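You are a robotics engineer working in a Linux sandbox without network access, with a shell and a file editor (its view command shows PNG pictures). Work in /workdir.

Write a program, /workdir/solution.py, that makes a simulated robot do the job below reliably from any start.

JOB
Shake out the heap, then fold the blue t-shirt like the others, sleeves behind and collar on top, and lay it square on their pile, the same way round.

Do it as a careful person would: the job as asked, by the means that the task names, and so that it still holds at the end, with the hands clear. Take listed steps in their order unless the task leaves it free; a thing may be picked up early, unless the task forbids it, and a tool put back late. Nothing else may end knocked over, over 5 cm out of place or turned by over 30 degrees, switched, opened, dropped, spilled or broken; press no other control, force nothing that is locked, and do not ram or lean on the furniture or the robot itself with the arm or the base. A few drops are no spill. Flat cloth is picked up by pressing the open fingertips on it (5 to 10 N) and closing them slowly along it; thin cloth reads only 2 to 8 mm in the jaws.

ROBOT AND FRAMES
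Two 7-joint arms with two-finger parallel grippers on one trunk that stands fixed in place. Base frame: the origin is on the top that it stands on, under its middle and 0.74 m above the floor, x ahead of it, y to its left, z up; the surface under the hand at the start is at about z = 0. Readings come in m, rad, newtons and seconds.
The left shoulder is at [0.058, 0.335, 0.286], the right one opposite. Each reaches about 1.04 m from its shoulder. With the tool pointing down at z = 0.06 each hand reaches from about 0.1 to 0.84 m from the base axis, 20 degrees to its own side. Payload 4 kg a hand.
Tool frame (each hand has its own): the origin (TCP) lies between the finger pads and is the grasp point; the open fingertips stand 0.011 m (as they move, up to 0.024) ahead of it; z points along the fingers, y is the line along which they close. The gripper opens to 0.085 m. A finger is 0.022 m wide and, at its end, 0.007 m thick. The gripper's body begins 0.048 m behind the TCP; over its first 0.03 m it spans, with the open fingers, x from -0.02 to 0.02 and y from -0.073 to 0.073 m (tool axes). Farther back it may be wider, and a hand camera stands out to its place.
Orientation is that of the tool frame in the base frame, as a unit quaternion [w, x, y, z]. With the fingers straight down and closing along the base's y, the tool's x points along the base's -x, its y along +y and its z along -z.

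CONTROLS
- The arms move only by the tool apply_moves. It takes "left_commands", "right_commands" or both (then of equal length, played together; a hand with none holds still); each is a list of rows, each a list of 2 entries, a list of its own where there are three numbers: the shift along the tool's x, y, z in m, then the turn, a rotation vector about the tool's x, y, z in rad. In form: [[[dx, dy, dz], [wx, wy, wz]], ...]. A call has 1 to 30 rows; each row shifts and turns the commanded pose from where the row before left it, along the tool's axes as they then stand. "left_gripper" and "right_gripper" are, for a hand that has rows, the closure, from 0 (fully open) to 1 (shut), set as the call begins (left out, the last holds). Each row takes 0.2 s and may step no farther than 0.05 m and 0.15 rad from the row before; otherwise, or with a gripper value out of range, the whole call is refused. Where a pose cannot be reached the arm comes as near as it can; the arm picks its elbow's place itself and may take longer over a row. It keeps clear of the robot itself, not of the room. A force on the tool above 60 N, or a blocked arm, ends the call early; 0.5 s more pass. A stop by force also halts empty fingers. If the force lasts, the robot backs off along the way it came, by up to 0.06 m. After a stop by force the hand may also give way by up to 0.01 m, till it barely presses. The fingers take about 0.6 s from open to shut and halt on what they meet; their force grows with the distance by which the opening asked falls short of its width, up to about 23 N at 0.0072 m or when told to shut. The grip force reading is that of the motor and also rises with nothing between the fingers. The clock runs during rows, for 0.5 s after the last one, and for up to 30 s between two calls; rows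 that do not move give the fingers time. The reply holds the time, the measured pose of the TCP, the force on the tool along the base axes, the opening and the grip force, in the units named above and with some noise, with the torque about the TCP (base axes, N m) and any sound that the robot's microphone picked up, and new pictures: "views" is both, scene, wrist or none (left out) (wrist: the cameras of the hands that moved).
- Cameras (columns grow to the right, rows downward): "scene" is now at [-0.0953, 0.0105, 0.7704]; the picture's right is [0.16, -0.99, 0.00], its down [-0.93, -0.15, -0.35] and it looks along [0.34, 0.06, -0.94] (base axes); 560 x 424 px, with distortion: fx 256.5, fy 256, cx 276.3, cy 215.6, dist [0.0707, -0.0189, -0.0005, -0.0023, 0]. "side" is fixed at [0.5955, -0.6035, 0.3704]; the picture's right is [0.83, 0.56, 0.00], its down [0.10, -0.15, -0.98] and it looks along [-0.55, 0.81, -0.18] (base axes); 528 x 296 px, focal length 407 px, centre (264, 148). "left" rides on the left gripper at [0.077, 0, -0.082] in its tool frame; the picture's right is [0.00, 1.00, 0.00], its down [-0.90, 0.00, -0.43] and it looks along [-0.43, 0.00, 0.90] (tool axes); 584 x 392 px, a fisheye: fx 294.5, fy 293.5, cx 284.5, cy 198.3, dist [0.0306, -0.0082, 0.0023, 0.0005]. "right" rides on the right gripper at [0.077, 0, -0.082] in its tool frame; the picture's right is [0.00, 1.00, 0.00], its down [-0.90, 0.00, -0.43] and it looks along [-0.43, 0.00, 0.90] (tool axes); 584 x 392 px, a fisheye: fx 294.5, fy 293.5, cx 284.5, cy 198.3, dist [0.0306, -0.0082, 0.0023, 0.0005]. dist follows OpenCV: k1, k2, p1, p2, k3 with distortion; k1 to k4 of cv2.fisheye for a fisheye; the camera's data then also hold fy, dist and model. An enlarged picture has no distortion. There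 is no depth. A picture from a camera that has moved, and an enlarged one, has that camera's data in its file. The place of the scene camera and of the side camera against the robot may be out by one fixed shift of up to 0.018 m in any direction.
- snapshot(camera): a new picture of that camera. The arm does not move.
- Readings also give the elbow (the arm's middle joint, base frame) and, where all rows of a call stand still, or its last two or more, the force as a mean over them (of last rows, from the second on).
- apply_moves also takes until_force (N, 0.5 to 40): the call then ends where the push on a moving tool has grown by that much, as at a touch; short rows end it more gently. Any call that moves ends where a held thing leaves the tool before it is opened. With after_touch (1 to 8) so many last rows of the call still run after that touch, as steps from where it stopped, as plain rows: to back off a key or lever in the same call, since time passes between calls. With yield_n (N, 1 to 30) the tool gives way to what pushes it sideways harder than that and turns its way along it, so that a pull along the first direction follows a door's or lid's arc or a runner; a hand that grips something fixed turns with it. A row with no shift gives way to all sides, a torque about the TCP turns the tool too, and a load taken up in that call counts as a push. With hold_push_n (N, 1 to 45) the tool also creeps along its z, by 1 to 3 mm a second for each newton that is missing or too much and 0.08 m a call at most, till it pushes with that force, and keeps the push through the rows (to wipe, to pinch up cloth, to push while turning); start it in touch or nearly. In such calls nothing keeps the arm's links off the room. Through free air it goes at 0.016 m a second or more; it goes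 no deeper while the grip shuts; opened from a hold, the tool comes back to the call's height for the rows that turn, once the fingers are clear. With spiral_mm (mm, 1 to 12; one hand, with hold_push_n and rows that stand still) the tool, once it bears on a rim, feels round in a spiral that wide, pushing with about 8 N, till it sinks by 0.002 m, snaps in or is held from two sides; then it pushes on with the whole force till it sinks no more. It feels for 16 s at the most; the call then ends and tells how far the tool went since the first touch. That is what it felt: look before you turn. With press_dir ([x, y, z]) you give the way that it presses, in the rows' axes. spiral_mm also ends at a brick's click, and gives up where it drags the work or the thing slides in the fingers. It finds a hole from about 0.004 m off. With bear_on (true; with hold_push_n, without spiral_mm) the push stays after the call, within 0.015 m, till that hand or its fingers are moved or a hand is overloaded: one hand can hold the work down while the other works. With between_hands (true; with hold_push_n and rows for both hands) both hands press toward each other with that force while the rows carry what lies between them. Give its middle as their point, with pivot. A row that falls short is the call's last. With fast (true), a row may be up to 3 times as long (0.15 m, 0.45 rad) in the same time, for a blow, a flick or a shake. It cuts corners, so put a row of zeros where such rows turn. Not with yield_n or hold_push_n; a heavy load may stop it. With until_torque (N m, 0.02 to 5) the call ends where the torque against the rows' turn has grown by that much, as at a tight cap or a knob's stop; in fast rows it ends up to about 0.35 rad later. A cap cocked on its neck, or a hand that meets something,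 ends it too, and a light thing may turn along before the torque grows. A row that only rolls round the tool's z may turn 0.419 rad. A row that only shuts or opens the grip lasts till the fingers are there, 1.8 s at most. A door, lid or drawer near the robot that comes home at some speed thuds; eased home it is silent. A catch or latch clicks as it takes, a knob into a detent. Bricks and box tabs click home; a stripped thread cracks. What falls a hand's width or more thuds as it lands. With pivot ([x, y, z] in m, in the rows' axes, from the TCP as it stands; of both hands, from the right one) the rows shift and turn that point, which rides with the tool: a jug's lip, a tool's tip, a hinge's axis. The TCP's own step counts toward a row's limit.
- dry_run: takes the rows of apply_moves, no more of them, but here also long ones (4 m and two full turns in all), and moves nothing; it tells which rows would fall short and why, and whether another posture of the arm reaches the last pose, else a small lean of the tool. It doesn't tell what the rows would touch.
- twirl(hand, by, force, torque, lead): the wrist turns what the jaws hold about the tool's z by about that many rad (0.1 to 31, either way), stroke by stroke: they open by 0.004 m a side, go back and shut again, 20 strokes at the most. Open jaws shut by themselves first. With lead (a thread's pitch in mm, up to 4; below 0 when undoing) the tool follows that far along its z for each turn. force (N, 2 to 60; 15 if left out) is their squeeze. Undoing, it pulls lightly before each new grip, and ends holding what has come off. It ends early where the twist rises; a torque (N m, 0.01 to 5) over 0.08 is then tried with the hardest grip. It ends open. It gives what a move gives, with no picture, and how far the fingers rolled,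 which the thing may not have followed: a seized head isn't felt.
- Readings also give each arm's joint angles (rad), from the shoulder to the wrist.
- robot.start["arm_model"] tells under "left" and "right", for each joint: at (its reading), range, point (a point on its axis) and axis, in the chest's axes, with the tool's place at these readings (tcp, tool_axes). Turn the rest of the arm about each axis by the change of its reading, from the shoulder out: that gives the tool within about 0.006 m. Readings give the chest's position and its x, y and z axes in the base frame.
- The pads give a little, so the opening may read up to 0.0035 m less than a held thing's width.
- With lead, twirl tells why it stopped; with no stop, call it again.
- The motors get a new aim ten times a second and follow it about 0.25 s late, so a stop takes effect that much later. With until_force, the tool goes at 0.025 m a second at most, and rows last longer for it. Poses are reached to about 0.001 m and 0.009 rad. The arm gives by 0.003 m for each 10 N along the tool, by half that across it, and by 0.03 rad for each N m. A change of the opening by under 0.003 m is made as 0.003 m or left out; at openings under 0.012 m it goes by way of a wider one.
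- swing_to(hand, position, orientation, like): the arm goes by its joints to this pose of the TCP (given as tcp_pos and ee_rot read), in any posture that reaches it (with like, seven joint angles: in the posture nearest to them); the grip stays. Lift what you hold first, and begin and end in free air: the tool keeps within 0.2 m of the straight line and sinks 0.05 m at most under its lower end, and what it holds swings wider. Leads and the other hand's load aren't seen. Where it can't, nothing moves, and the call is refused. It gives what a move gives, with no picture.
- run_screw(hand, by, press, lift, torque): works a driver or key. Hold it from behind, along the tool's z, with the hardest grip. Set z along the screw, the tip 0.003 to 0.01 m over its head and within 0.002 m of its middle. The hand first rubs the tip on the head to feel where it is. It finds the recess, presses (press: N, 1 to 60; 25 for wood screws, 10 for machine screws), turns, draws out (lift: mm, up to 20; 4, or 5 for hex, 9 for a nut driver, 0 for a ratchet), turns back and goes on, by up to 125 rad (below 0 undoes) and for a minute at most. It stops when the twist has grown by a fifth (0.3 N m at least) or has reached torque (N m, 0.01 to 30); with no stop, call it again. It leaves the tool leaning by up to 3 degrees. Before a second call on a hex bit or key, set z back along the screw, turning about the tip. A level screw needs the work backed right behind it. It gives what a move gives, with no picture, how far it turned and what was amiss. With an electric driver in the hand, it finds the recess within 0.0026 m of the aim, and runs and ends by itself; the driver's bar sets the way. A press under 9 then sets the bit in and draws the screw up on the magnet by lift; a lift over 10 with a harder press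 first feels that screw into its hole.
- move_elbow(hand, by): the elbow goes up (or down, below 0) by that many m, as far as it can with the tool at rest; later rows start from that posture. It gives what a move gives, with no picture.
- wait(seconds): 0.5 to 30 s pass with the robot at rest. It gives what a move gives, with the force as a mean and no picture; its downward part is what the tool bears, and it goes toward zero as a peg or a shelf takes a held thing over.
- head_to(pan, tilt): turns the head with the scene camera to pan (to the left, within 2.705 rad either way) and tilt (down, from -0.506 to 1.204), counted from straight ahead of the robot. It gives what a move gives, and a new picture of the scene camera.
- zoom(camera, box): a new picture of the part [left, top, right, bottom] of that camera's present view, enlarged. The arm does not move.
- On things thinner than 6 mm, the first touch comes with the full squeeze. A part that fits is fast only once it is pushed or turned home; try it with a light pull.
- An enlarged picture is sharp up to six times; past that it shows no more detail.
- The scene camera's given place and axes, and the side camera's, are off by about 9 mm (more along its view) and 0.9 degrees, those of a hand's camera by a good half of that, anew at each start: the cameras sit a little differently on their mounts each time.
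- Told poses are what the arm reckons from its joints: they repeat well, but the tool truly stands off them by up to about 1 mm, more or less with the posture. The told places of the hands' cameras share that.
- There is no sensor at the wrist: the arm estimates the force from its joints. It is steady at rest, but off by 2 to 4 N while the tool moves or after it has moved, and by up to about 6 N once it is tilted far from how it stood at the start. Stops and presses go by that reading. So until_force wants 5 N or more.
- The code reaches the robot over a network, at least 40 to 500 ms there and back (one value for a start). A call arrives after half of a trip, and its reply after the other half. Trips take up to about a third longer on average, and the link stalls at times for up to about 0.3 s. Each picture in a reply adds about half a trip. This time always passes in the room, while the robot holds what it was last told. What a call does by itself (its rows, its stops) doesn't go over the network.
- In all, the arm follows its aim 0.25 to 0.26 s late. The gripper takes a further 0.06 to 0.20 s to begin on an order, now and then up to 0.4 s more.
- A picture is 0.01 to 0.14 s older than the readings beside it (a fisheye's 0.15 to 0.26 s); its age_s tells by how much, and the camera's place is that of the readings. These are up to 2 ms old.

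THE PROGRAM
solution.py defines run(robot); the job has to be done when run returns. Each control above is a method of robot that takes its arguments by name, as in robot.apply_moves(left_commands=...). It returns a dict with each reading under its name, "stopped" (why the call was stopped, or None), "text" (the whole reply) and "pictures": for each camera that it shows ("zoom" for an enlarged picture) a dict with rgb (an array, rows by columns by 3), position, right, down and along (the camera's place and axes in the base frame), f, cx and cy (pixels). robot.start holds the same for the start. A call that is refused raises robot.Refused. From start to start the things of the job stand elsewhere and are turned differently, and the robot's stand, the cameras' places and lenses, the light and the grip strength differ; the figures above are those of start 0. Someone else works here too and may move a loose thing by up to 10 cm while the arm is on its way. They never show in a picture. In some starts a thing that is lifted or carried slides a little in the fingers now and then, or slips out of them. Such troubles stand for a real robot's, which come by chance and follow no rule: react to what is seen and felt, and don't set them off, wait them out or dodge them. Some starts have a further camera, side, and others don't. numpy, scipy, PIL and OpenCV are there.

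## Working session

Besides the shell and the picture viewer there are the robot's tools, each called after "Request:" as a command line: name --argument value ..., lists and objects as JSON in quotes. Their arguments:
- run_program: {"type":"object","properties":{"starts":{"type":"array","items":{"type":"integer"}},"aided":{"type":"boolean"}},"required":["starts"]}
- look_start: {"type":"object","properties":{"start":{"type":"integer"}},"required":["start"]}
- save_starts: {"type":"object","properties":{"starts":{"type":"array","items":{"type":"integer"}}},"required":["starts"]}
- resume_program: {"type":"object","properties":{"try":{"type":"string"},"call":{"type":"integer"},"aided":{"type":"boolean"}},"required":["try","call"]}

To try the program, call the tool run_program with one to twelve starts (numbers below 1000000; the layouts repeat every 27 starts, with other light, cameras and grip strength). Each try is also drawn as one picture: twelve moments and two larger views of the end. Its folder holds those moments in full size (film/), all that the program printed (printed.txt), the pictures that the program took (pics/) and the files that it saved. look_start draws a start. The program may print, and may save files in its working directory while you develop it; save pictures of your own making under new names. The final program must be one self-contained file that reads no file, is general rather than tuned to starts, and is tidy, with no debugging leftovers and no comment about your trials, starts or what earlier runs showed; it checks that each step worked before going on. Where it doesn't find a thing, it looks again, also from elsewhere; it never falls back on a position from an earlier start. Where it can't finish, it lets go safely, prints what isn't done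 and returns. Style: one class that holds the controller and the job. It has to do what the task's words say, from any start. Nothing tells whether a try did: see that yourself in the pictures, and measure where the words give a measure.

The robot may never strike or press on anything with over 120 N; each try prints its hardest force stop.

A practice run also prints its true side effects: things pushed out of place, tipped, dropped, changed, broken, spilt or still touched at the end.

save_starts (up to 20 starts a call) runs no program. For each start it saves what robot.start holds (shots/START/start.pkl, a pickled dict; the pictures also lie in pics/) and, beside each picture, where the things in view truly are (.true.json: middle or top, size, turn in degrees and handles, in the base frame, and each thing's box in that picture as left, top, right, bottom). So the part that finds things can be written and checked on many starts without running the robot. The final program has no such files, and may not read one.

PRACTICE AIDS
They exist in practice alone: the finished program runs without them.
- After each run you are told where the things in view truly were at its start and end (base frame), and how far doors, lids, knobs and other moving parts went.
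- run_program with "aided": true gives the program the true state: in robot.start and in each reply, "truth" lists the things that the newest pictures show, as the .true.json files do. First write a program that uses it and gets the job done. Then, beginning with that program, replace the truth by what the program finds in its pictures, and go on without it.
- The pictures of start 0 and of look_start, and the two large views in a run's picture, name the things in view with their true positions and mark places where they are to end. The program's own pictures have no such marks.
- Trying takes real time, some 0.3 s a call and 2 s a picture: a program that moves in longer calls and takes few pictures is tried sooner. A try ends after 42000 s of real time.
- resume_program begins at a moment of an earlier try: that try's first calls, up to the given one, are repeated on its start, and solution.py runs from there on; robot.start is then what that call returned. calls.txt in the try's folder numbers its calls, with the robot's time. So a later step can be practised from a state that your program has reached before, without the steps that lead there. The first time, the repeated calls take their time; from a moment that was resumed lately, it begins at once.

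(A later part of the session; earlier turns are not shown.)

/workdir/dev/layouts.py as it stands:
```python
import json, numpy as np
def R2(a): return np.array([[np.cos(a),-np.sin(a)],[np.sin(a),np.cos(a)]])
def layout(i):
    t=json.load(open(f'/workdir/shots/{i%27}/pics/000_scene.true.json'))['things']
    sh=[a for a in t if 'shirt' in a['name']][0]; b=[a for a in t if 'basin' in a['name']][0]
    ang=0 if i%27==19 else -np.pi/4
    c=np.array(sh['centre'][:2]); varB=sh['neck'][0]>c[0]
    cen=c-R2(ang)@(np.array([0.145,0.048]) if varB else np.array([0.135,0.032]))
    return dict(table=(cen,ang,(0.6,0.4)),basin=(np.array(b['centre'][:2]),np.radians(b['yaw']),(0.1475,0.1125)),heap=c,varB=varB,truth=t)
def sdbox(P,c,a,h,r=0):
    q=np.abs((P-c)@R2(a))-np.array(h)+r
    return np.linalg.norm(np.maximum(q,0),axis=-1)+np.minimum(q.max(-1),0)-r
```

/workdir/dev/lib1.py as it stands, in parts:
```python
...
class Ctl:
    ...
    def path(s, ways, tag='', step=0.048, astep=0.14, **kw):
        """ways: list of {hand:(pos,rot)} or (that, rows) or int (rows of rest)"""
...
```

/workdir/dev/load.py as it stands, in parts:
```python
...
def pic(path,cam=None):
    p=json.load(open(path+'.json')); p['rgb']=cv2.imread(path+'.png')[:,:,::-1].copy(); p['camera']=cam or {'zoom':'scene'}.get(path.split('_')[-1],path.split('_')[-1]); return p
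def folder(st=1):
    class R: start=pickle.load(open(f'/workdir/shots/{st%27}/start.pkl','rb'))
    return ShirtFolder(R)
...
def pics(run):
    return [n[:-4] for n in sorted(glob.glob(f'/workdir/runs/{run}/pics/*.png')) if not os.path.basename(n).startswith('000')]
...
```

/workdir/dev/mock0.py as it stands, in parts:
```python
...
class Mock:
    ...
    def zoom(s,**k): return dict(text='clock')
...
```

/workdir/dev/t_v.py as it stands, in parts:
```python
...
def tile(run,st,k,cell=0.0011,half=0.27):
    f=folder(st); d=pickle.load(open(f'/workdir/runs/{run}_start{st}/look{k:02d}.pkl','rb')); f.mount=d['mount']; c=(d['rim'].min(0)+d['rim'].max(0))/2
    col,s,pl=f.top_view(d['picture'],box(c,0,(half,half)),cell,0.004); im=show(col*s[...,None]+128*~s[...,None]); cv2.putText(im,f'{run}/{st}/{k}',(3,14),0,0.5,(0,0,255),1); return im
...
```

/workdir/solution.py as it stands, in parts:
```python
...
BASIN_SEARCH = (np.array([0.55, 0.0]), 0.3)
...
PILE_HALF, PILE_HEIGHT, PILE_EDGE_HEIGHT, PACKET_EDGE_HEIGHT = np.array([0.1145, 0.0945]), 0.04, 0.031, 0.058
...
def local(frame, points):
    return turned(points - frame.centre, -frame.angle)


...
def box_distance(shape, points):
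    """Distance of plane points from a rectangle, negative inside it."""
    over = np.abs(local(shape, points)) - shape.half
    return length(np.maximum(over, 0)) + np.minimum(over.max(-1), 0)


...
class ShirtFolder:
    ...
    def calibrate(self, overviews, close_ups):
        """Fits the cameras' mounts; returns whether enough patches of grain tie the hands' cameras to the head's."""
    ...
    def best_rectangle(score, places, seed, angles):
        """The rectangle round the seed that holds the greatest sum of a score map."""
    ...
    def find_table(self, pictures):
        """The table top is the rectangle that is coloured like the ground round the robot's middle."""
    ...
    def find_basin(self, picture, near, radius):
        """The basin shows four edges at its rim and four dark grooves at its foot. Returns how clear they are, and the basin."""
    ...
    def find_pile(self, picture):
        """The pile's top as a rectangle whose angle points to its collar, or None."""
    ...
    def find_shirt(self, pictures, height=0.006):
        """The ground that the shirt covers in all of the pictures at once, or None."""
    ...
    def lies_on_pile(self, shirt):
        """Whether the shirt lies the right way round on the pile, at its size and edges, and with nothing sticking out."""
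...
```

Request:
run_program --starts '[351,355,357,358,362,363,365,366,367,370,374,375]' --aided false

```text
start 351: the program ran to its end; ended at 446 s after 190 calls; force stops 0; side effects: none; picture: runs/027_start351/film.png
truly, at the start (base frame, m): blue t-shirt middle [0.154, 0.104, 0.033], its own corners (two of the hem, then the upper outer ends) [[0.204, 0.051, 0.002], [0.155, 0.092, 0.002], [0.193, 0.202, 0.001], [0.138, 0.008, 0.001]], the middle of its top edge [0.102, 0.179, 0.002], 20% lying open; washing basin middle [0.519, 0.055, 0.043], turned -48.0 degrees
truly, at the end (base frame, m): blue t-shirt middle [-0.17, 0.426, 0.055], its own corners (two of the hem, then the upper outer ends) [[-0.09, 0.481, 0.061], [-0.064, 0.413, 0.054], [-0.13, 0.43, 0.046], [-0.125, 0.452, 0.047]], the middle of its top edge [-0.066, 0.444, 0.047], 28% lying open

start 355: the program ran to its end; ended at 511 s after 212 calls; force stops 0; side effects: none; picture: runs/027_start355/film.png
truly, at the start (base frame, m): blue t-shirt middle [0.242, 0.037, 0.033], its own corners (two of the hem, then the upper outer ends) [[0.192, 0.091, 0.002], [0.241, 0.049, 0.002], [0.203, -0.06, 0.001], [0.258, 0.133, 0.001]], the middle of its top edge [0.294, -0.038, 0.002], 20% lying open; washing basin middle [0.563, -0.027, 0.043], turned -42.0 degrees
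truly, at the end (base frame, m): blue t-shirt middle [-0.108, 0.447, 0.054], its own corners (two of the hem, then the upper outer ends) [[-0.024, 0.52, 0.052], [-0.024, 0.45, 0.053], [-0.045, 0.43, 0.051], [-0.076, 0.449, 0.05]], the middle of its top edge [-0.001, 0.48, 0.043], 28% lying open

start 357: the program ran to its end; ended at 417 s after 184 calls; force stops 0; side effects: none; picture: runs/027_start357/film.png
truly, at the start (base frame, m): blue t-shirt middle [0.154, -0.179, 0.033], its own corners (two of the hem, then the upper outer ends) [[0.204, -0.232, 0.002], [0.155, -0.191, 0.002], [0.193, -0.081, 0.001], [0.138, -0.275, 0.001]], the middle of its top edge [0.102, -0.104, 0.002], 20% lying open; washing basin middle [0.512, -0.25, 0.043], turned -35.0 degrees
truly, at the end (base frame, m): blue t-shirt middle [-0.256, 0.154, 0.056], its own corners (two of the hem, then the upper outer ends) [[-0.206, 0.243, 0.048], [-0.162, 0.183, 0.047], [-0.225, 0.163, 0.051], [-0.247, 0.181, 0.06]], the middle of its top edge [-0.157, 0.216, 0.043], 28% lying open; washing basin middle [0.511, -0.25, 0.043], turned -36.0 degrees

start 358: the program ran to its end; ended at 411 s after 187 calls; force stops 0; side effects: none; picture: runs/027_start358/film.png
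truly, at the start (base frame, m): blue t-shirt middle [0.26, -0.214, 0.033], its own corners (two of the hem, then the upper outer ends) [[0.311, -0.268, 0.002], [0.261, -0.226, 0.002], [0.299, -0.116, 0.001], [0.245, -0.31, 0.001]], the middle of its top edge [0.209, -0.139, 0.002], 20% lying open; washing basin middle [0.613, -0.278, 0.043], turned -55.0 degrees
truly, at the end (base frame, m): blue t-shirt middle [-0.14, 0.157, 0.055], its own corners (two of the hem, then the upper outer ends) [[-0.064, 0.22, 0.049], [-0.036, 0.128, 0.046], [-0.083, 0.153, 0.054], [-0.11, 0.188, 0.046]], the middle of its top edge [-0.033, 0.195, 0.043], 28% lying open; washing basin middle [0.615, -0.278, 0.043], turned -54.0 degrees

start 362: the program ran to its end; ended at 471 s after 188 calls; force stops 0; side effects: none; picture: runs/027_start362/film.png
truly, at the start (base frame, m): blue t-shirt middle [0.154, 0.033, 0.033], its own corners (two of the hem, then the upper outer ends) [[0.204, -0.02, 0.002], [0.155, 0.021, 0.002], [0.193, 0.131, 0.001], [0.138, -0.063, 0.001]], the middle of its top edge [0.102, 0.109, 0.002], 20% lying open; washing basin middle [0.507, -0.021, 0.043], turned -44.0 degrees
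truly, at the end (base frame, m): blue t-shirt middle [-0.244, 0.379, 0.055], its own corners (two of the hem, then the upper outer ends) [[-0.16, 0.469, 0.049], [-0.172, 0.313, 0.057], [-0.192, 0.351, 0.049], [-0.201, 0.413, 0.046]], the middle of its top edge [-0.131, 0.398, 0.043], 29% lying open

start 363: the program ran to its end; ended at 1283 s after 550 calls; force stops 0; side effects: none; picture: runs/027_start363/film.png
truly, at the start (base frame, m): blue t-shirt middle [0.242, 0.037, 0.033], its own corners (two of the hem, then the upper outer ends) [[0.192, 0.091, 0.002], [0.241, 0.049, 0.002], [0.203, -0.06, 0.001], [0.258, 0.133, 0.001]], the middle of its top edge [0.294, -0.038, 0.002], 20% lying open; washing basin middle [0.57, -0.011, 0.043], turned -52.0 degrees
truly, at the end (base frame, m): blue t-shirt middle [-0.098, 0.44, 0.054], its own corners (two of the hem, then the upper outer ends) [[-0.055, 0.54, 0.048], [0.0, 0.474, 0.053], [-0.048, 0.453, 0.047], [-0.096, 0.51, 0.054]], the middle of its top edge [-0.013, 0.515, 0.051], 28% lying open

start 365: the program ran to its end; ended at 460 s after 191 calls; force stops 0; side effects: none; picture: runs/027_start365/film.png
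truly, at the start (base frame, m): blue t-shirt middle [0.224, 0.033, 0.033], its own corners (two of the hem, then the upper outer ends) [[0.275, -0.02, 0.002], [0.226, 0.021, 0.002], [0.263, 0.131, 0.001], [0.209, -0.063, 0.001]], the middle of its top edge [0.173, 0.109, 0.002], 20% lying open; washing basin middle [0.588, -0.06, 0.043], turned -47.0 degrees
truly, at the end (base frame, m): blue t-shirt middle [-0.132, 0.415, 0.054], its own corners (two of the hem, then the upper outer ends) [[-0.147, 0.51, 0.055], [-0.077, 0.5, 0.047], [-0.097, 0.474, 0.047], [-0.145, 0.459, 0.047]], the middle of its top edge [-0.109, 0.522, 0.043], 28% lying open

start 366: the program ran to its end; ended at 449 s after 189 calls; force stops 0; side effects: none; picture: runs/027_start366/film.png
truly, at the start (base frame, m): blue t-shirt middle [0.172, 0.037, 0.033], its own corners (two of the hem, then the upper outer ends) [[0.121, 0.091, 0.002], [0.17, 0.049, 0.002], [0.133, -0.06, 0.001], [0.187, 0.133, 0.001]], the middle of its top edge [0.223, -0.038, 0.002], 20% lying open; washing basin middle [0.503, -0.011, 0.043], turned -38.0 degrees
truly, at the end (base frame, m): blue t-shirt middle [-0.129, 0.419, 0.054], its own corners (two of the hem, then the upper outer ends) [[-0.09, 0.508, 0.059], [-0.038, 0.462, 0.052], [-0.087, 0.442, 0.049], [-0.118, 0.465, 0.049]], the middle of its top edge [-0.044, 0.494, 0.048], 27% lying open

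start 367: the program ran to its end; ended at 444 s after 189 calls; force stops 0; side effects: none; picture: runs/027_start367/film.png
truly, at the start (base frame, m): blue t-shirt middle [0.189, -0.073, 0.033], its own corners (two of the hem, then the upper outer ends) [[0.24, -0.126, 0.002], [0.191, -0.085, 0.002], [0.228, 0.025, 0.001], [0.174, -0.169, 0.001]], the middle of its top edge [0.138, 0.003, 0.002], 20% lying open; washing basin middle [0.55, -0.146, 0.043], turned -34.0 degrees
truly, at the end (base frame, m): blue t-shirt middle [-0.181, 0.279, 0.056], its own corners (two of the hem, then the upper outer ends) [[-0.151, 0.377, 0.061], [-0.102, 0.331, 0.055], [-0.16, 0.297, 0.05], [-0.162, 0.312, 0.051]], the middle of its top edge [-0.111, 0.363, 0.045], 27% lying open

start 370: the program ran to its end; ended at 490 s after 213 calls; force stops 0; side effects: none; picture: runs/027_start370/film.png
truly, at the start (base frame, m): blue t-shirt middle [0.245, 0.048, 0.033], its own corners (two of the hem, then the upper outer ends) [[0.171, 0.05, 0.002], [0.235, 0.055, 0.002], [0.286, -0.049, 0.001], [0.188, 0.126, 0.001]], the middle of its top edge [0.334, 0.031, 0.002], 20% lying open; washing basin middle [0.526, 0.241, 0.043], turned 10.0 degrees
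truly, at the end (base frame, m): blue t-shirt middle [-0.201, 0.117, 0.055], its own corners (two of the hem, then the upper outer ends) [[-0.291, 0.188, 0.046], [-0.198, 0.226, 0.058], [-0.219, 0.155, 0.047], [-0.23, 0.129, 0.047]], the middle of its top edge [-0.248, 0.219, 0.052], 27% lying open; washing basin middle [0.53, 0.241, 0.043], turned 11.0 degrees

start 374: the program ran to its end; ended at 891 s after 339 calls; force stops 0; side effects: none; picture: runs/027_start374/film.png
truly, at the start (base frame, m): blue t-shirt middle [0.242, 0.037, 0.033], its own corners (two of the hem, then the upper outer ends) [[0.192, 0.091, 0.002], [0.241, 0.049, 0.002], [0.203, -0.06, 0.001], [0.258, 0.133, 0.001]], the middle of its top edge [0.294, -0.038, 0.002], 20% lying open; washing basin middle [0.614, -0.037, 0.043], turned -46.0 degrees
truly, at the end (base frame, m): blue t-shirt middle [-0.157, 0.411, 0.055], its own corners (two of the hem, then the upper outer ends) [[-0.173, 0.515, 0.051], [-0.07, 0.483, 0.062], [-0.138, 0.445, 0.05], [-0.17, 0.473, 0.05]], the middle of its top edge [-0.125, 0.521, 0.043], 28% lying open

start 375: the program ran to its end; ended at 395 s after 186 calls; force stops 0; side effects: none; picture: runs/027_start375/film.png
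truly, at the start (base frame, m): blue t-shirt middle [0.295, -0.179, 0.033], its own corners (two of the hem, then the upper outer ends) [[0.346, -0.232, 0.002], [0.297, -0.191, 0.002], [0.334, -0.081, 0.001], [0.28, -0.275, 0.001]], the middle of its top edge [0.244, -0.104, 0.002], 20% lying open; washing basin middle [0.636, -0.237, 0.043], turned -55.0 degrees
truly, at the end (base frame, m): blue t-shirt middle [-0.112, 0.165, 0.056], its own corners (two of the hem, then the upper outer ends) [[-0.029, 0.262, 0.05], [-0.011, 0.163, 0.049], [-0.07, 0.153, 0.054], [-0.087, 0.194, 0.047]], the middle of its top edge [-0.007, 0.202, 0.043], 27% lying open
```

```bash
cd /workdir/dev; export OMP_NUM_THREADS=1; cat ../runs/027_start*/printed.txt; timeout 560 python3 t_fin.py 027 && cp /tmp/a.png /workdir/dev/fin027.png
```

```text
351 0 pile [-0.16  0.43] 15 overhang collar,left,hem,right [-10.   2.   5.  10.] body [210. 189.] turn -3 out 10 True
355 4 pile [-0.099  0.449] 16 overhang collar,left,hem,right [-2.  6. -3.  4.] body [210. 186.] turn -1 out 11 True
357 6 pile [-0.249  0.17 ] 42 overhang collar,left,hem,right [ -3. -11.   6.  19.] body [216. 180.] turn -5 out 11 True
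358 7 pile [-0.126  0.163] 22 overhang collar,left,hem,right [-9. -1.  4.  3.] body [213. 183.] turn -1 out 6 True
362 11 pile [-0.229  0.377] 11 overhang collar,left,hem,right [-6.  6.  4.  3.] body [213. 186.] turn -2 out 10 True
363 12 pile [-0.092  0.445] 44 overhang collar,left,hem,right [-6. -6.  0. 10.] body [210. 183.] turn -1 out 10 True
365 14 pile [-0.13   0.423] 78 overhang collar,left,hem,right [-9. -1.  3. 13.] body [210. 186.] turn 0 out 10 True
366 15 pile [-0.123  0.427] 45 overhang collar,left,hem,right [-7. -5. -2.  9.] body [207. 180.] turn -2 out 12 True
367 16 pile [-0.173  0.284] 51 overhang collar,left,hem,right [-5. 10.  2. -3.] body [210. 186.] turn 2 out 14 True
370 19 pile [-0.209  0.125] 113 overhang collar,left,hem,right [-4. -1.  1.  9.] body [213. 183.] turn 0 out 10 True
374 23 pile [-0.155  0.419] 74 overhang collar,left,hem,right [-1.  0.  0.  1.] body [213. 183.] turn 0 out 9 True
375 24 pile [-0.098  0.172] 24 overhang collar,left,hem,right [-9.  3.  6. -1.] body [210. 180.] turn -4 out 10 True
```

View /workdir/dev/fin027.png

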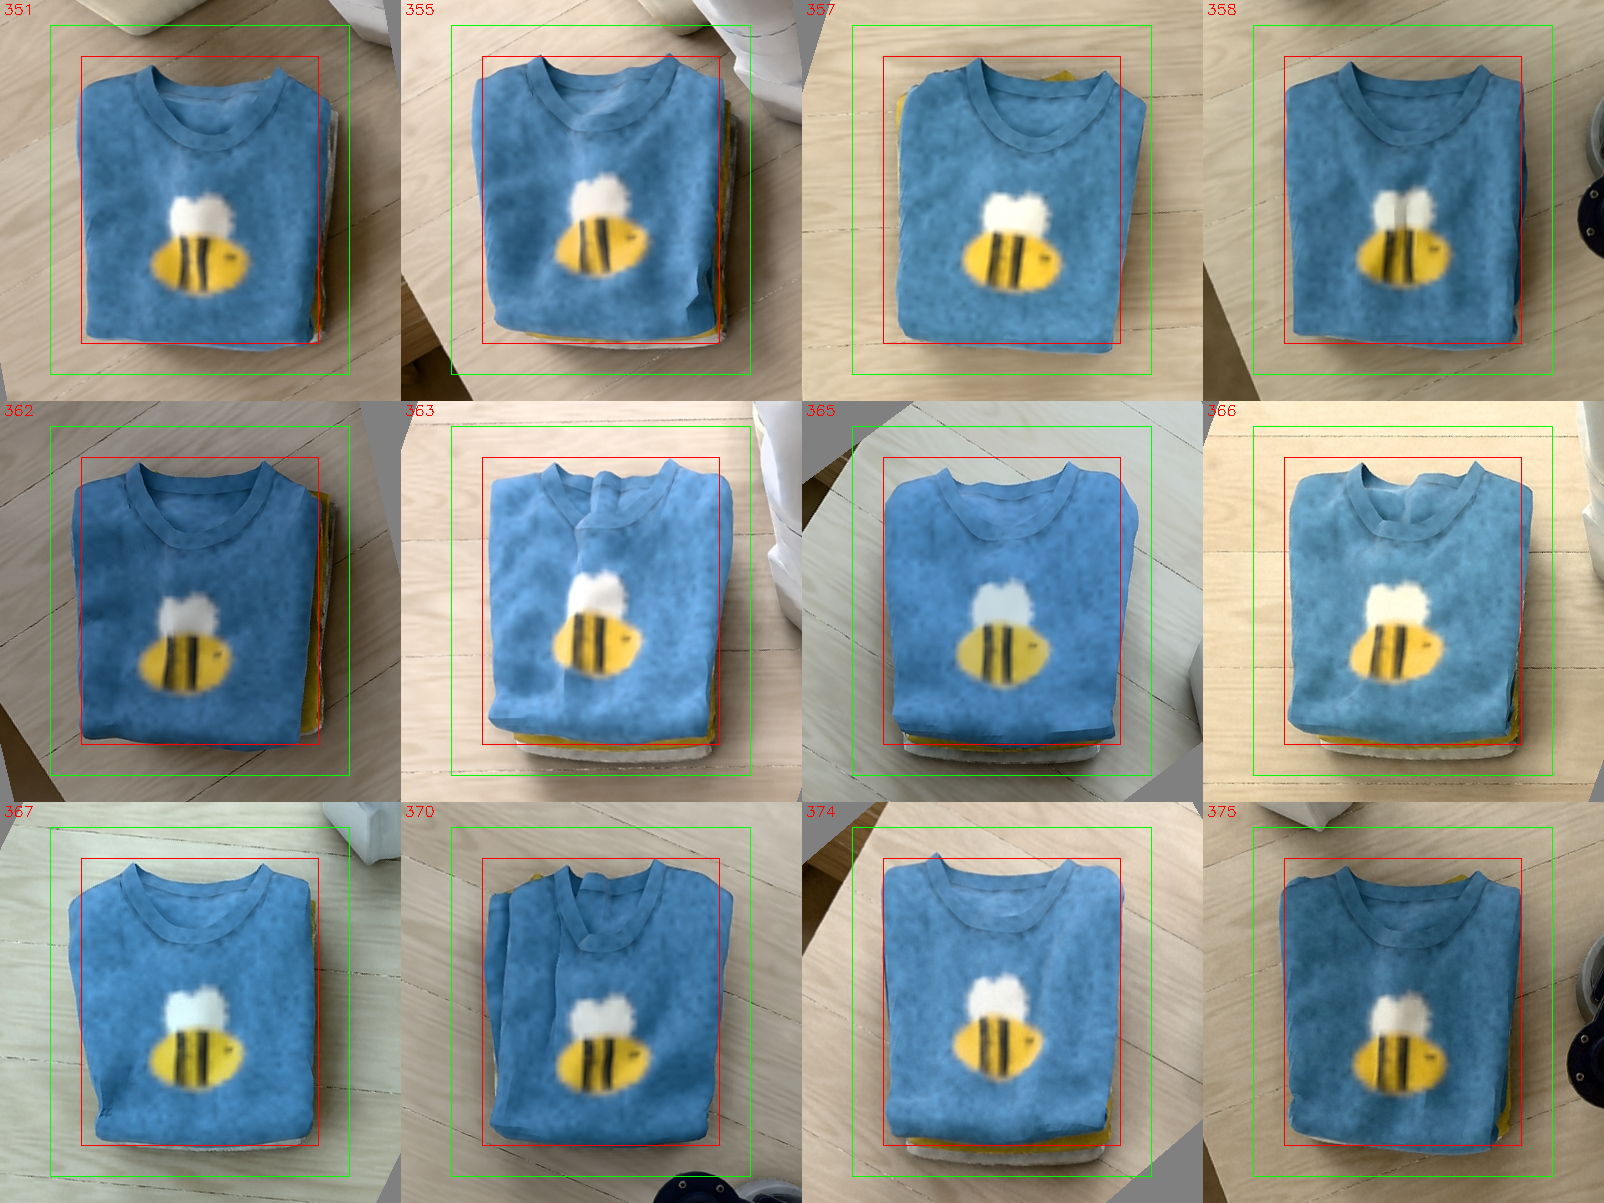

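```bash
cd /workdir/dev; export OMP_NUM_THREADS=1; cat t_fin0.py | head -20; cat > /tmp/seq.py <<'EOF'
import sys,glob,cv2,numpy as np,os
for st in sys.argv[1:]:
    Z=sorted(glob.glob(f'/workdir/runs/027_start{st}/pics/*zoom.png'))[4:]
    ims=[]
    for z in Z:
        im=cv2.resize(cv2.imread(z),(228,172),interpolation=cv2.INTER_AREA); cv2.putText(im,os.path.basename(z)[:3],(3,14),0,0.5,(0,0,255),1); ims.append(im)
    while len(ims)%7: ims.append(ims[0]*0)
    cv2.imwrite(f'/tmp/s{st}.png',np.vstack([np.hstack(ims[i:i+7]) for i in range(0,len(ims),7)]))
EOF
python3 /tmp/seq.py 363 374 355 370; timeout 500 python3 t_fin0.py 027
```

```text
from load import *
run=sys.argv[1]; ims=[]; raw=[]
sts=[int(d.split('start')[-1]) for d in sorted(glob.glob(f'/workdir/runs/{run}_start*'))]
if len(sys.argv)>2: sts=[int(s) for s in sys.argv[2].split(',')]
for st in sts:
    f=folder(st); N=pics(f'{run}_start{st}'); Z=[n for n in N if n.endswith('zoom')]; S=[n for n in N if n.endswith('scene')]; W=[n for n in N if n.endswith(('left','right'))]
    ov=[pic(S[0]),pic([s for s in S if s<Z[0]][-1])]; f.table=f.find_table(ov); f.pile=f.find_pile(ov[-1]); P=[pic(z) for z in Z[:4]]
    f.basin=f.find_basin(pic([s for s in S if s<Z[3]][-1]),*BASIN_SEARCH)[1]
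    f.calibrate(P,[pic(w) for w in W[:4]]); f.table=f.find_table(ov)
    f.pile=p=next(q for q in (f.find_pile(pic(z)) for z in Z[-2::-1]) if q); last=pic(Z[-1]); sh=f.find_shirt([last],PACKET_EDGE_HEIGHT); r=local(p,sh.rim)
    sh.overview=pic([s for s in S if s<Z[-1]][-1])
    body=f.best_rectangle(2.0*sh.mask-1,sh.places,sh.points.mean(0),p.angle+np.radians(np.arange(-14,15,1)))
    print(st,st%27,'pile',p.centre.round(3),round(np.degrees(p.angle)),'overhang collar,left,hem,right',(1000*(np.r_[r.max(0),-r.min(0)]-np.tile(PILE_HALF,2))).round(),'body',(2000*body.half).round(),'turn',round(np.degrees(body.angle-p.angle)),'out',round(1000*box_distance(body,sh.rim).max()),f.lies_on_pile(sh))
    col,s,pl=f.top_view(pic(Z[-2]),box(p.centre,p.angle,(0.16,0.16)),0.0008,0.035); im=show(col*s[...,None]+128*~s[...,None])
    for m,c in ((0,(0,0,255)),(0.025,(0,255,0))):
        h=(np.array([0.0945,0.1145])+m)/0.0008; cv2.rectangle(im,tuple((200-h).astype(int).tolist()),tuple((200+h).astype(int).tolist()),c,1)
    cv2.putText(im,str(st),(3,14),0,0.5,(0,0,255),1); ims.append(im)
while len(ims)%4: ims.append(ims[0]*0)
cv2.imwrite('/tmp/b.png',np.vstack([np.hstack(ims[i:i+4]) for i in range(0,len(ims),4)]))
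351 0 pile [-0.16  0.43] 15 overhang collar,left,hem,right [-10.   2.   5.  10.] body [210. 189.] turn -3 out 10 True
355 4 pile [-0.099  0.449] 16 overhang collar,left,hem,right [-2.  6. -3.  4.] body [210. 186.] turn -1 out 11 True
357 6 pile [-0.249  0.17 ] 42 overhang collar,left,hem,right [ -3. -11.   6.  19.] body [216. 180.] turn -5 out 11 True
358 7 pile [-0.126  0.163] 22 overhang collar,left,hem,right [-9. -1.  4.  3.] body [213. 183.] turn -1 out 6 True
362 11 pile [-0.229  0.377] 11 overhang collar,left,hem,right [-6.  6.  4.  3.] body [213. 186.] turn -2 out 10 True
363 12 pile [-0.092  0.445] 44 overhang collar,left,hem,right [-6. -6.  0. 10.] body [210. 183.] turn -1 out 10 True
365 14 pile [-0.13   0.423] 78 overhang collar,left,hem,right [-9. -1.  3. 13.] body [210. 186.] turn 0 out 10 True
366 15 pile [-0.123  0.427] 45 overhang collar,left,hem,right [-7. -5. -2.  9.] body [207. 180.] turn -2 out 12 True
367 16 pile [-0.173  0.284] 51 overhang collar,left,hem,right [-5. 10.  2. -3.] body [210. 186.] turn 2 out 14 True
370 19 pile [-0.209  0.125] 113 overhang collar,left,hem,right [-4. -1.  1.  9.] body [213. 183.] turn 0 out 10 True
374 23 pile [-0.155  0.419] 74 overhang collar,left,hem,right [-1.  0.  0.  1.] body [213. 183.] turn 0 out 9 True
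375 24 pile [-0.098  0.172] 24 overhang collar,left,hem,right [-9.  3.  6. -1.] body [210. 180.] turn -4 out 10 True
```

View /tmp/b.png

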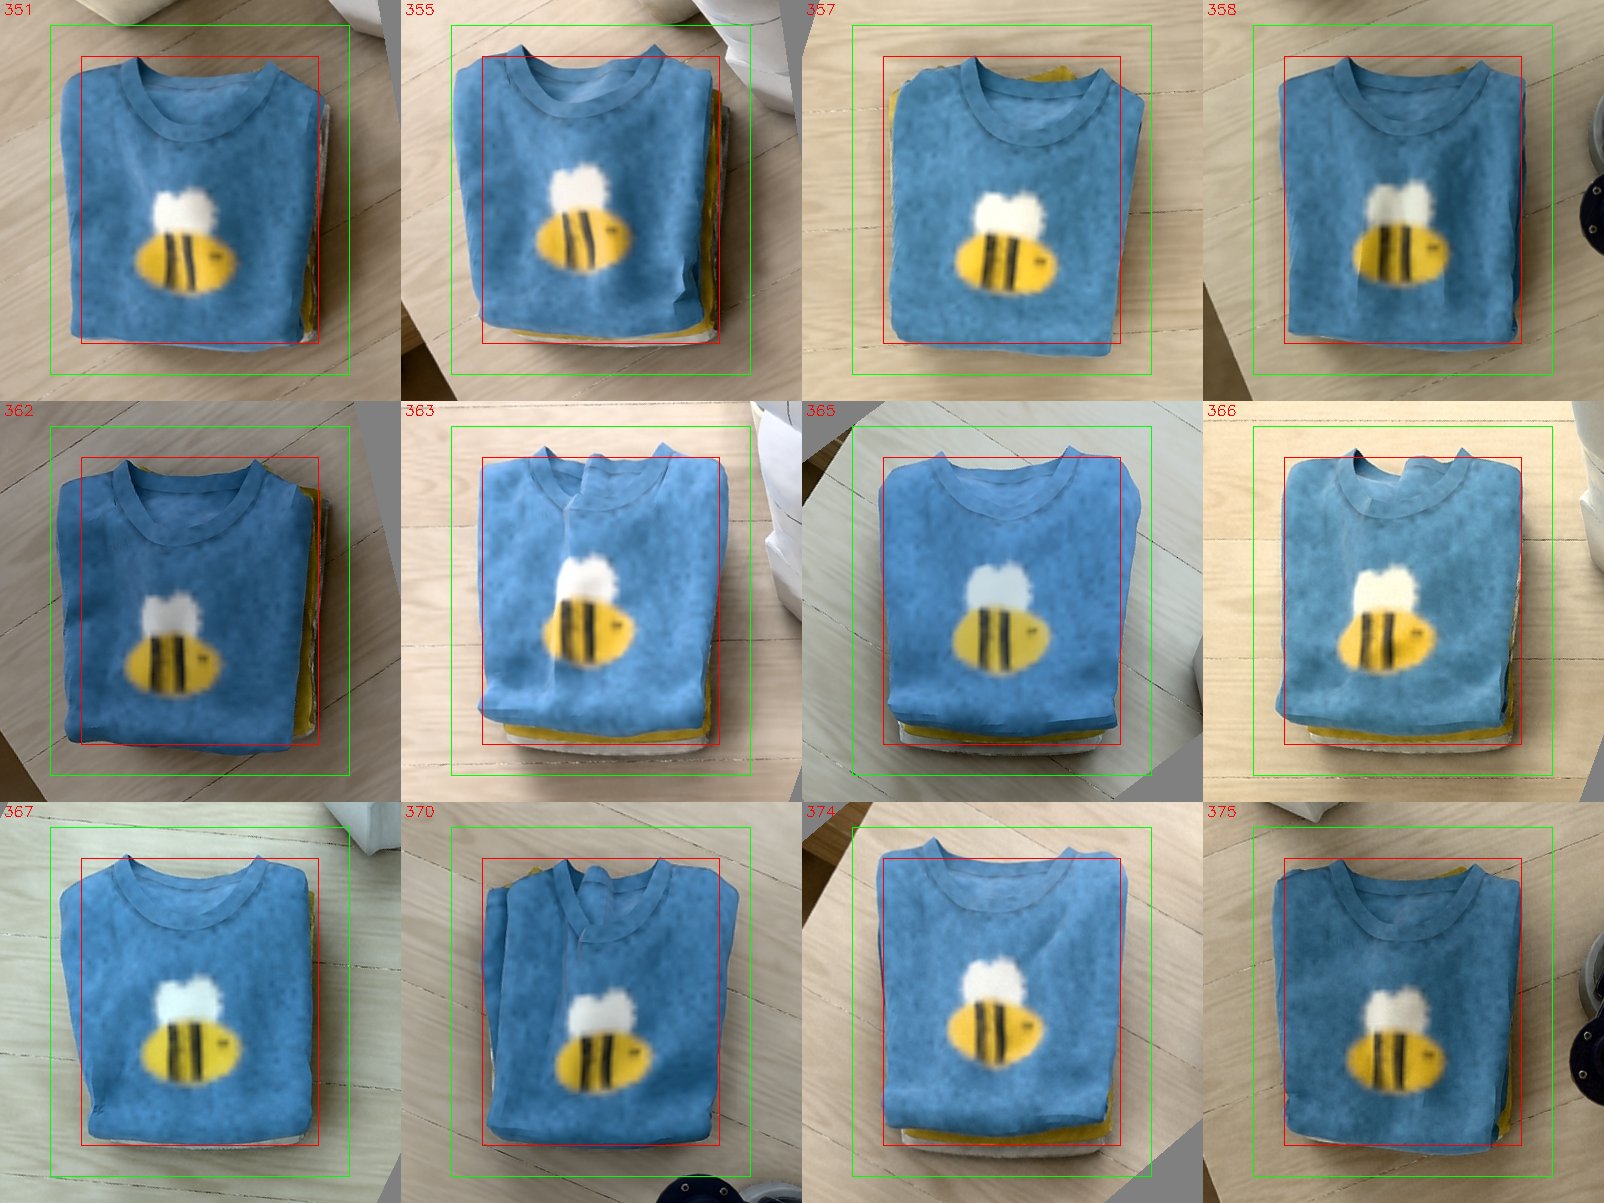

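View /tmp/s363.png

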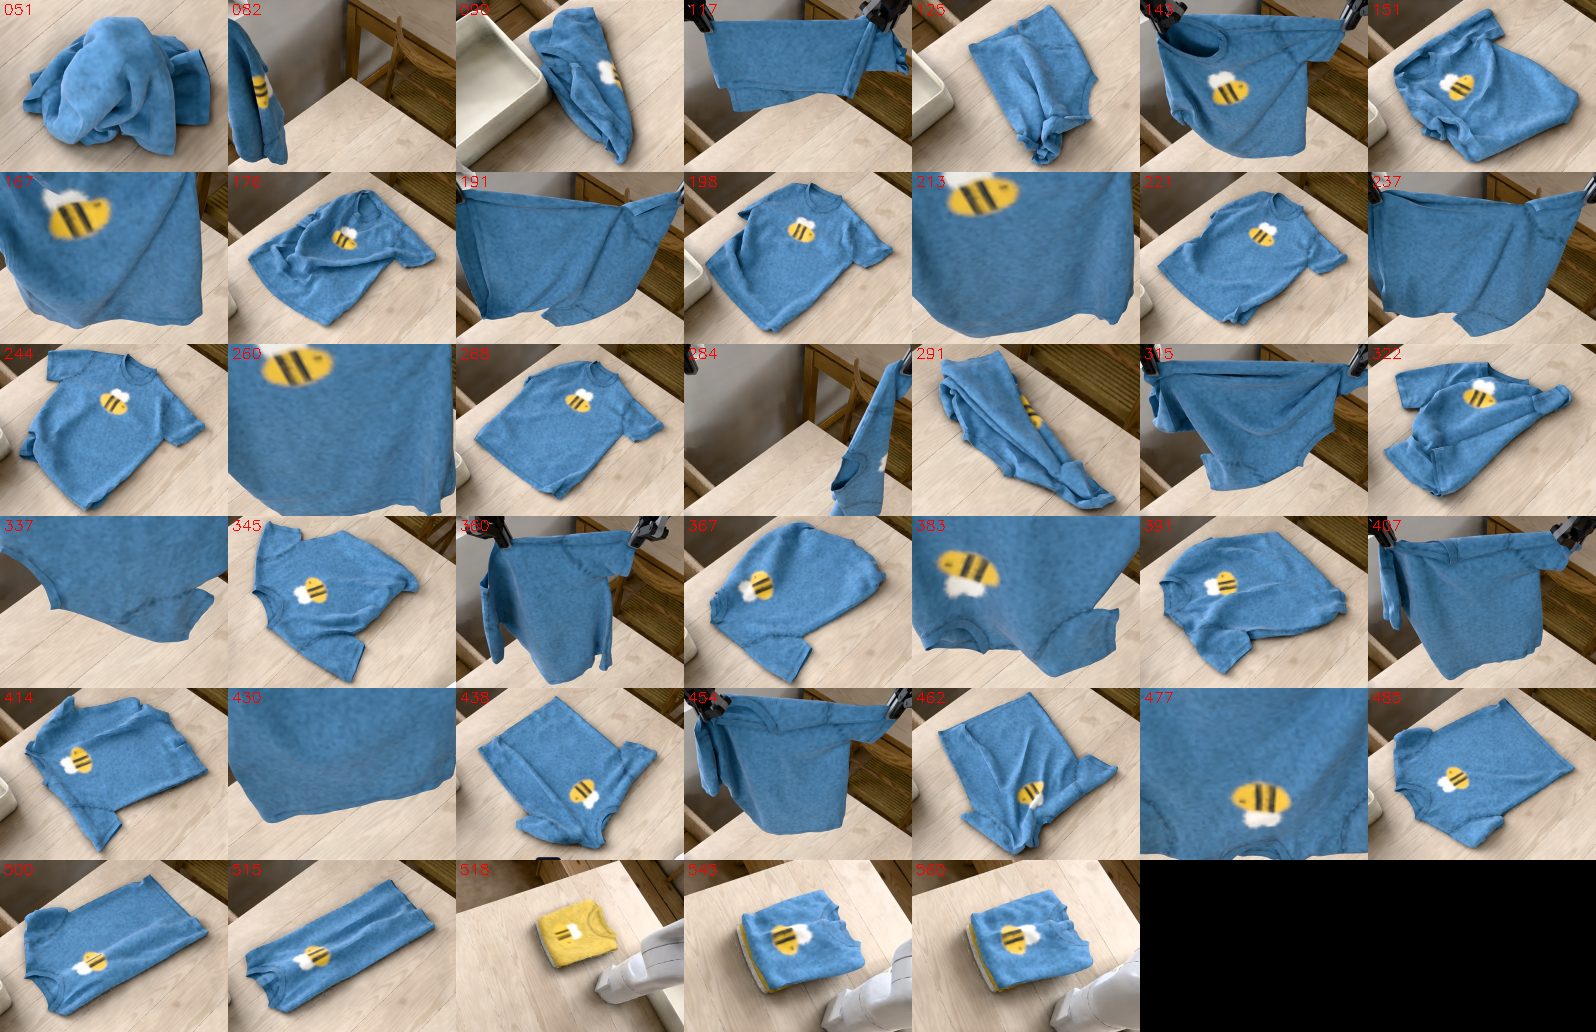

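View /tmp/s374.png

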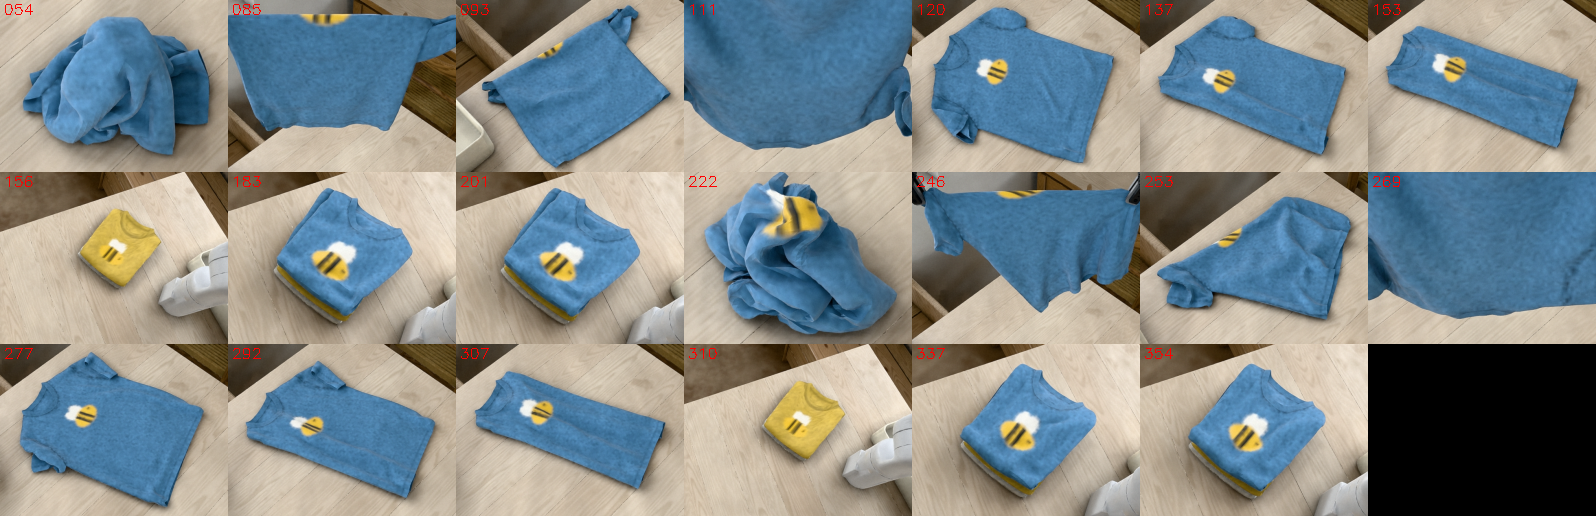

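```bash
cd /workdir/dev; export OMP_NUM_THREADS=1; sed -e 's/pic(Z\[-2\]),box/pic(Z[-3]),box/' t_fin0.py > /tmp/t_fin1.py; (PYTHONPATH=. timeout 400 python3 /tmp/t_fin1.py 027 > /dev/null) &
cat > /tmp/t374.py <<'EOF'
from load import *
st=374; f=folder(st); N=pics(f'027_start{st}'); Z=[n for n in N if n.endswith('zoom')]; S=[n for n in N if n.endswith('scene')]; W=[n for n in N if n.endswith(('left','right'))]
ov=[pic(S[0]),pic([s for s in S if s<Z[0]][-1])]; f.table=f.find_table(ov); f.pile=f.find_pile(ov[-1]); P=[pic(z) for z in Z[:4]]
f.basin=f.find_basin(pic([s for s in S if s<Z[3]][-1]),*BASIN_SEARCH)[1]
f.calibrate(P,[pic(w) for w in W[:4]]); f.table=f.find_table(ov)
z=lambda n:[q for q in Z if os.path.basename(q).startswith(n)][0]
f.pile=p=f.find_pile(pic(z('156')))
for n in ('183','201'):
    sh=f.find_shirt([pic(z(n))],PACKET_EDGE_HEIGHT); r=local(p,sh.rim); sh.overview=pic([s for s in S if s<z(n)][-1])
    body=f.best_rectangle(2.0*sh.mask-1,sh.places,sh.points.mean(0),p.angle+np.radians(np.arange(-10,11,2)))
    print(n,(1000*(np.r_[r.max(0),-r.min(0)]-np.tile(PILE_HALF,2))).round(1),'out',round(1000*box_distance(body,sh.rim).max(),1),f.lies_on_pile(sh))
EOF
PYTHONPATH=. python3 /tmp/t374.py; wait
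python3 - <<'EOF'
import cv2,glob,numpy as np
a=cv2.imread('/tmp/s355.png'); b=cv2.imread('/tmp/s370.png'); cv2.imwrite('/tmp/c.png',np.vstack([a,b]))
EOF
cd /workdir/runs; for d in 027_start*; do echo -n "$d shakes: "; awk '$4=="wait"{w=NR} $4=="snapshot"&&NR==w+1{s=NR} $4=="zoom"&&NR==s+1&&s==w+1{n++} END{print n}' $d/calls.txt; done; cmp /workdir/solution.py /workdir/runs/027_start375/solution.py && echo unchanged
```

```text
027_start351 shakes: 2
027_start355 shakes: 3
027_start357 shakes: 2
027_start358 shakes: 2
027_start362 shakes: 2
027_start363 shakes: 17
027_start365 shakes: 2
027_start366 shakes: 2
027_start367 shakes: 2
027_start370 shakes: 3
027_start374 shakes: 4
027_start375 shakes: 2
unchangedTraceback (most recent call last):
Traceback (most recent call last):
  File "/tmp/t374.py", line 1, in <module>
    from load import *
  File "/tmp/t_fin1.py", line 1, in <module>
    from load import *
  File "/workdir/dev/load.py", line 4, in <module>
    exec(compile(SRC,'sol','exec'))
    ~~~~^^^^^^^^^^^^^^^^^^^^^^^^^^^
  File "/workdir/dev/load.py", line 4, in <module>
    exec(compile(SRC,'sol','exec'))
    ~~~~^^^^^^^^^^^^^^^^^^^^^^^^^^^
  File "sol", line 12, in <module>
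    import glob,ast
    ^^^^^^^^^^
  File "sol", line 12, in <module>
    import glob,ast
    ^^^^^^^^^^
ModuleNotFoundError: No module named 'cv2'
ModuleNotFoundError: No module named 'cv2'
```

View /tmp/b.png

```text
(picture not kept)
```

View /tmp/c.png

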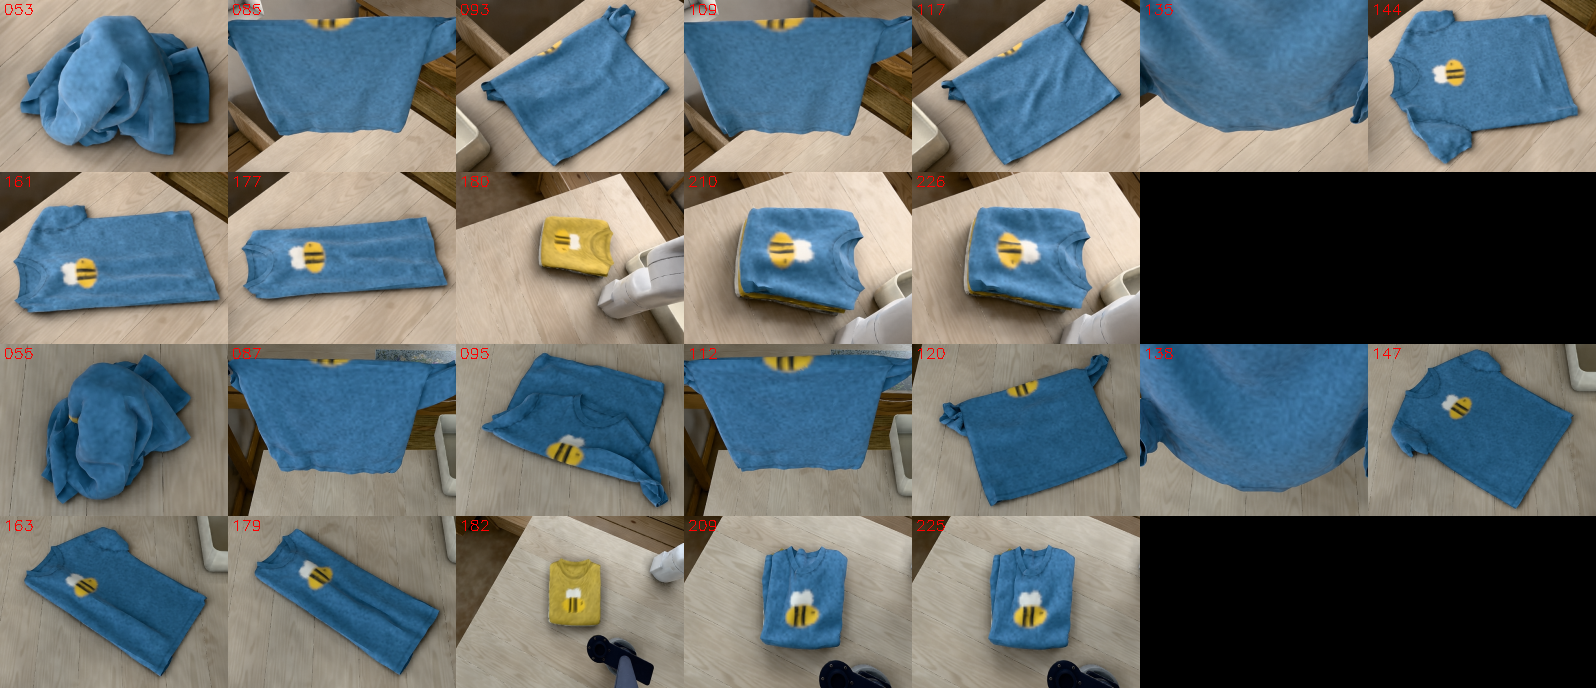

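```bash
cd /workdir/dev; export OMP_NUM_THREADS=1; cp /tmp/t_fin1.py /tmp/t374.py .; rm /tmp/b.png; (timeout 400 python3 t_fin1.py 027 > /dev/null) & python3 t374.py; wait; ls -la /tmp/b.png
```

```text
183 [-8.1 12.4 -4.6 10.4] out 10.2 True
201 [-8.8 12.  -4.2 11.6] out 10.6 False
-rw-r--r-- 1 agent agent 2341391 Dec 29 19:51 /tmp/b.png
```

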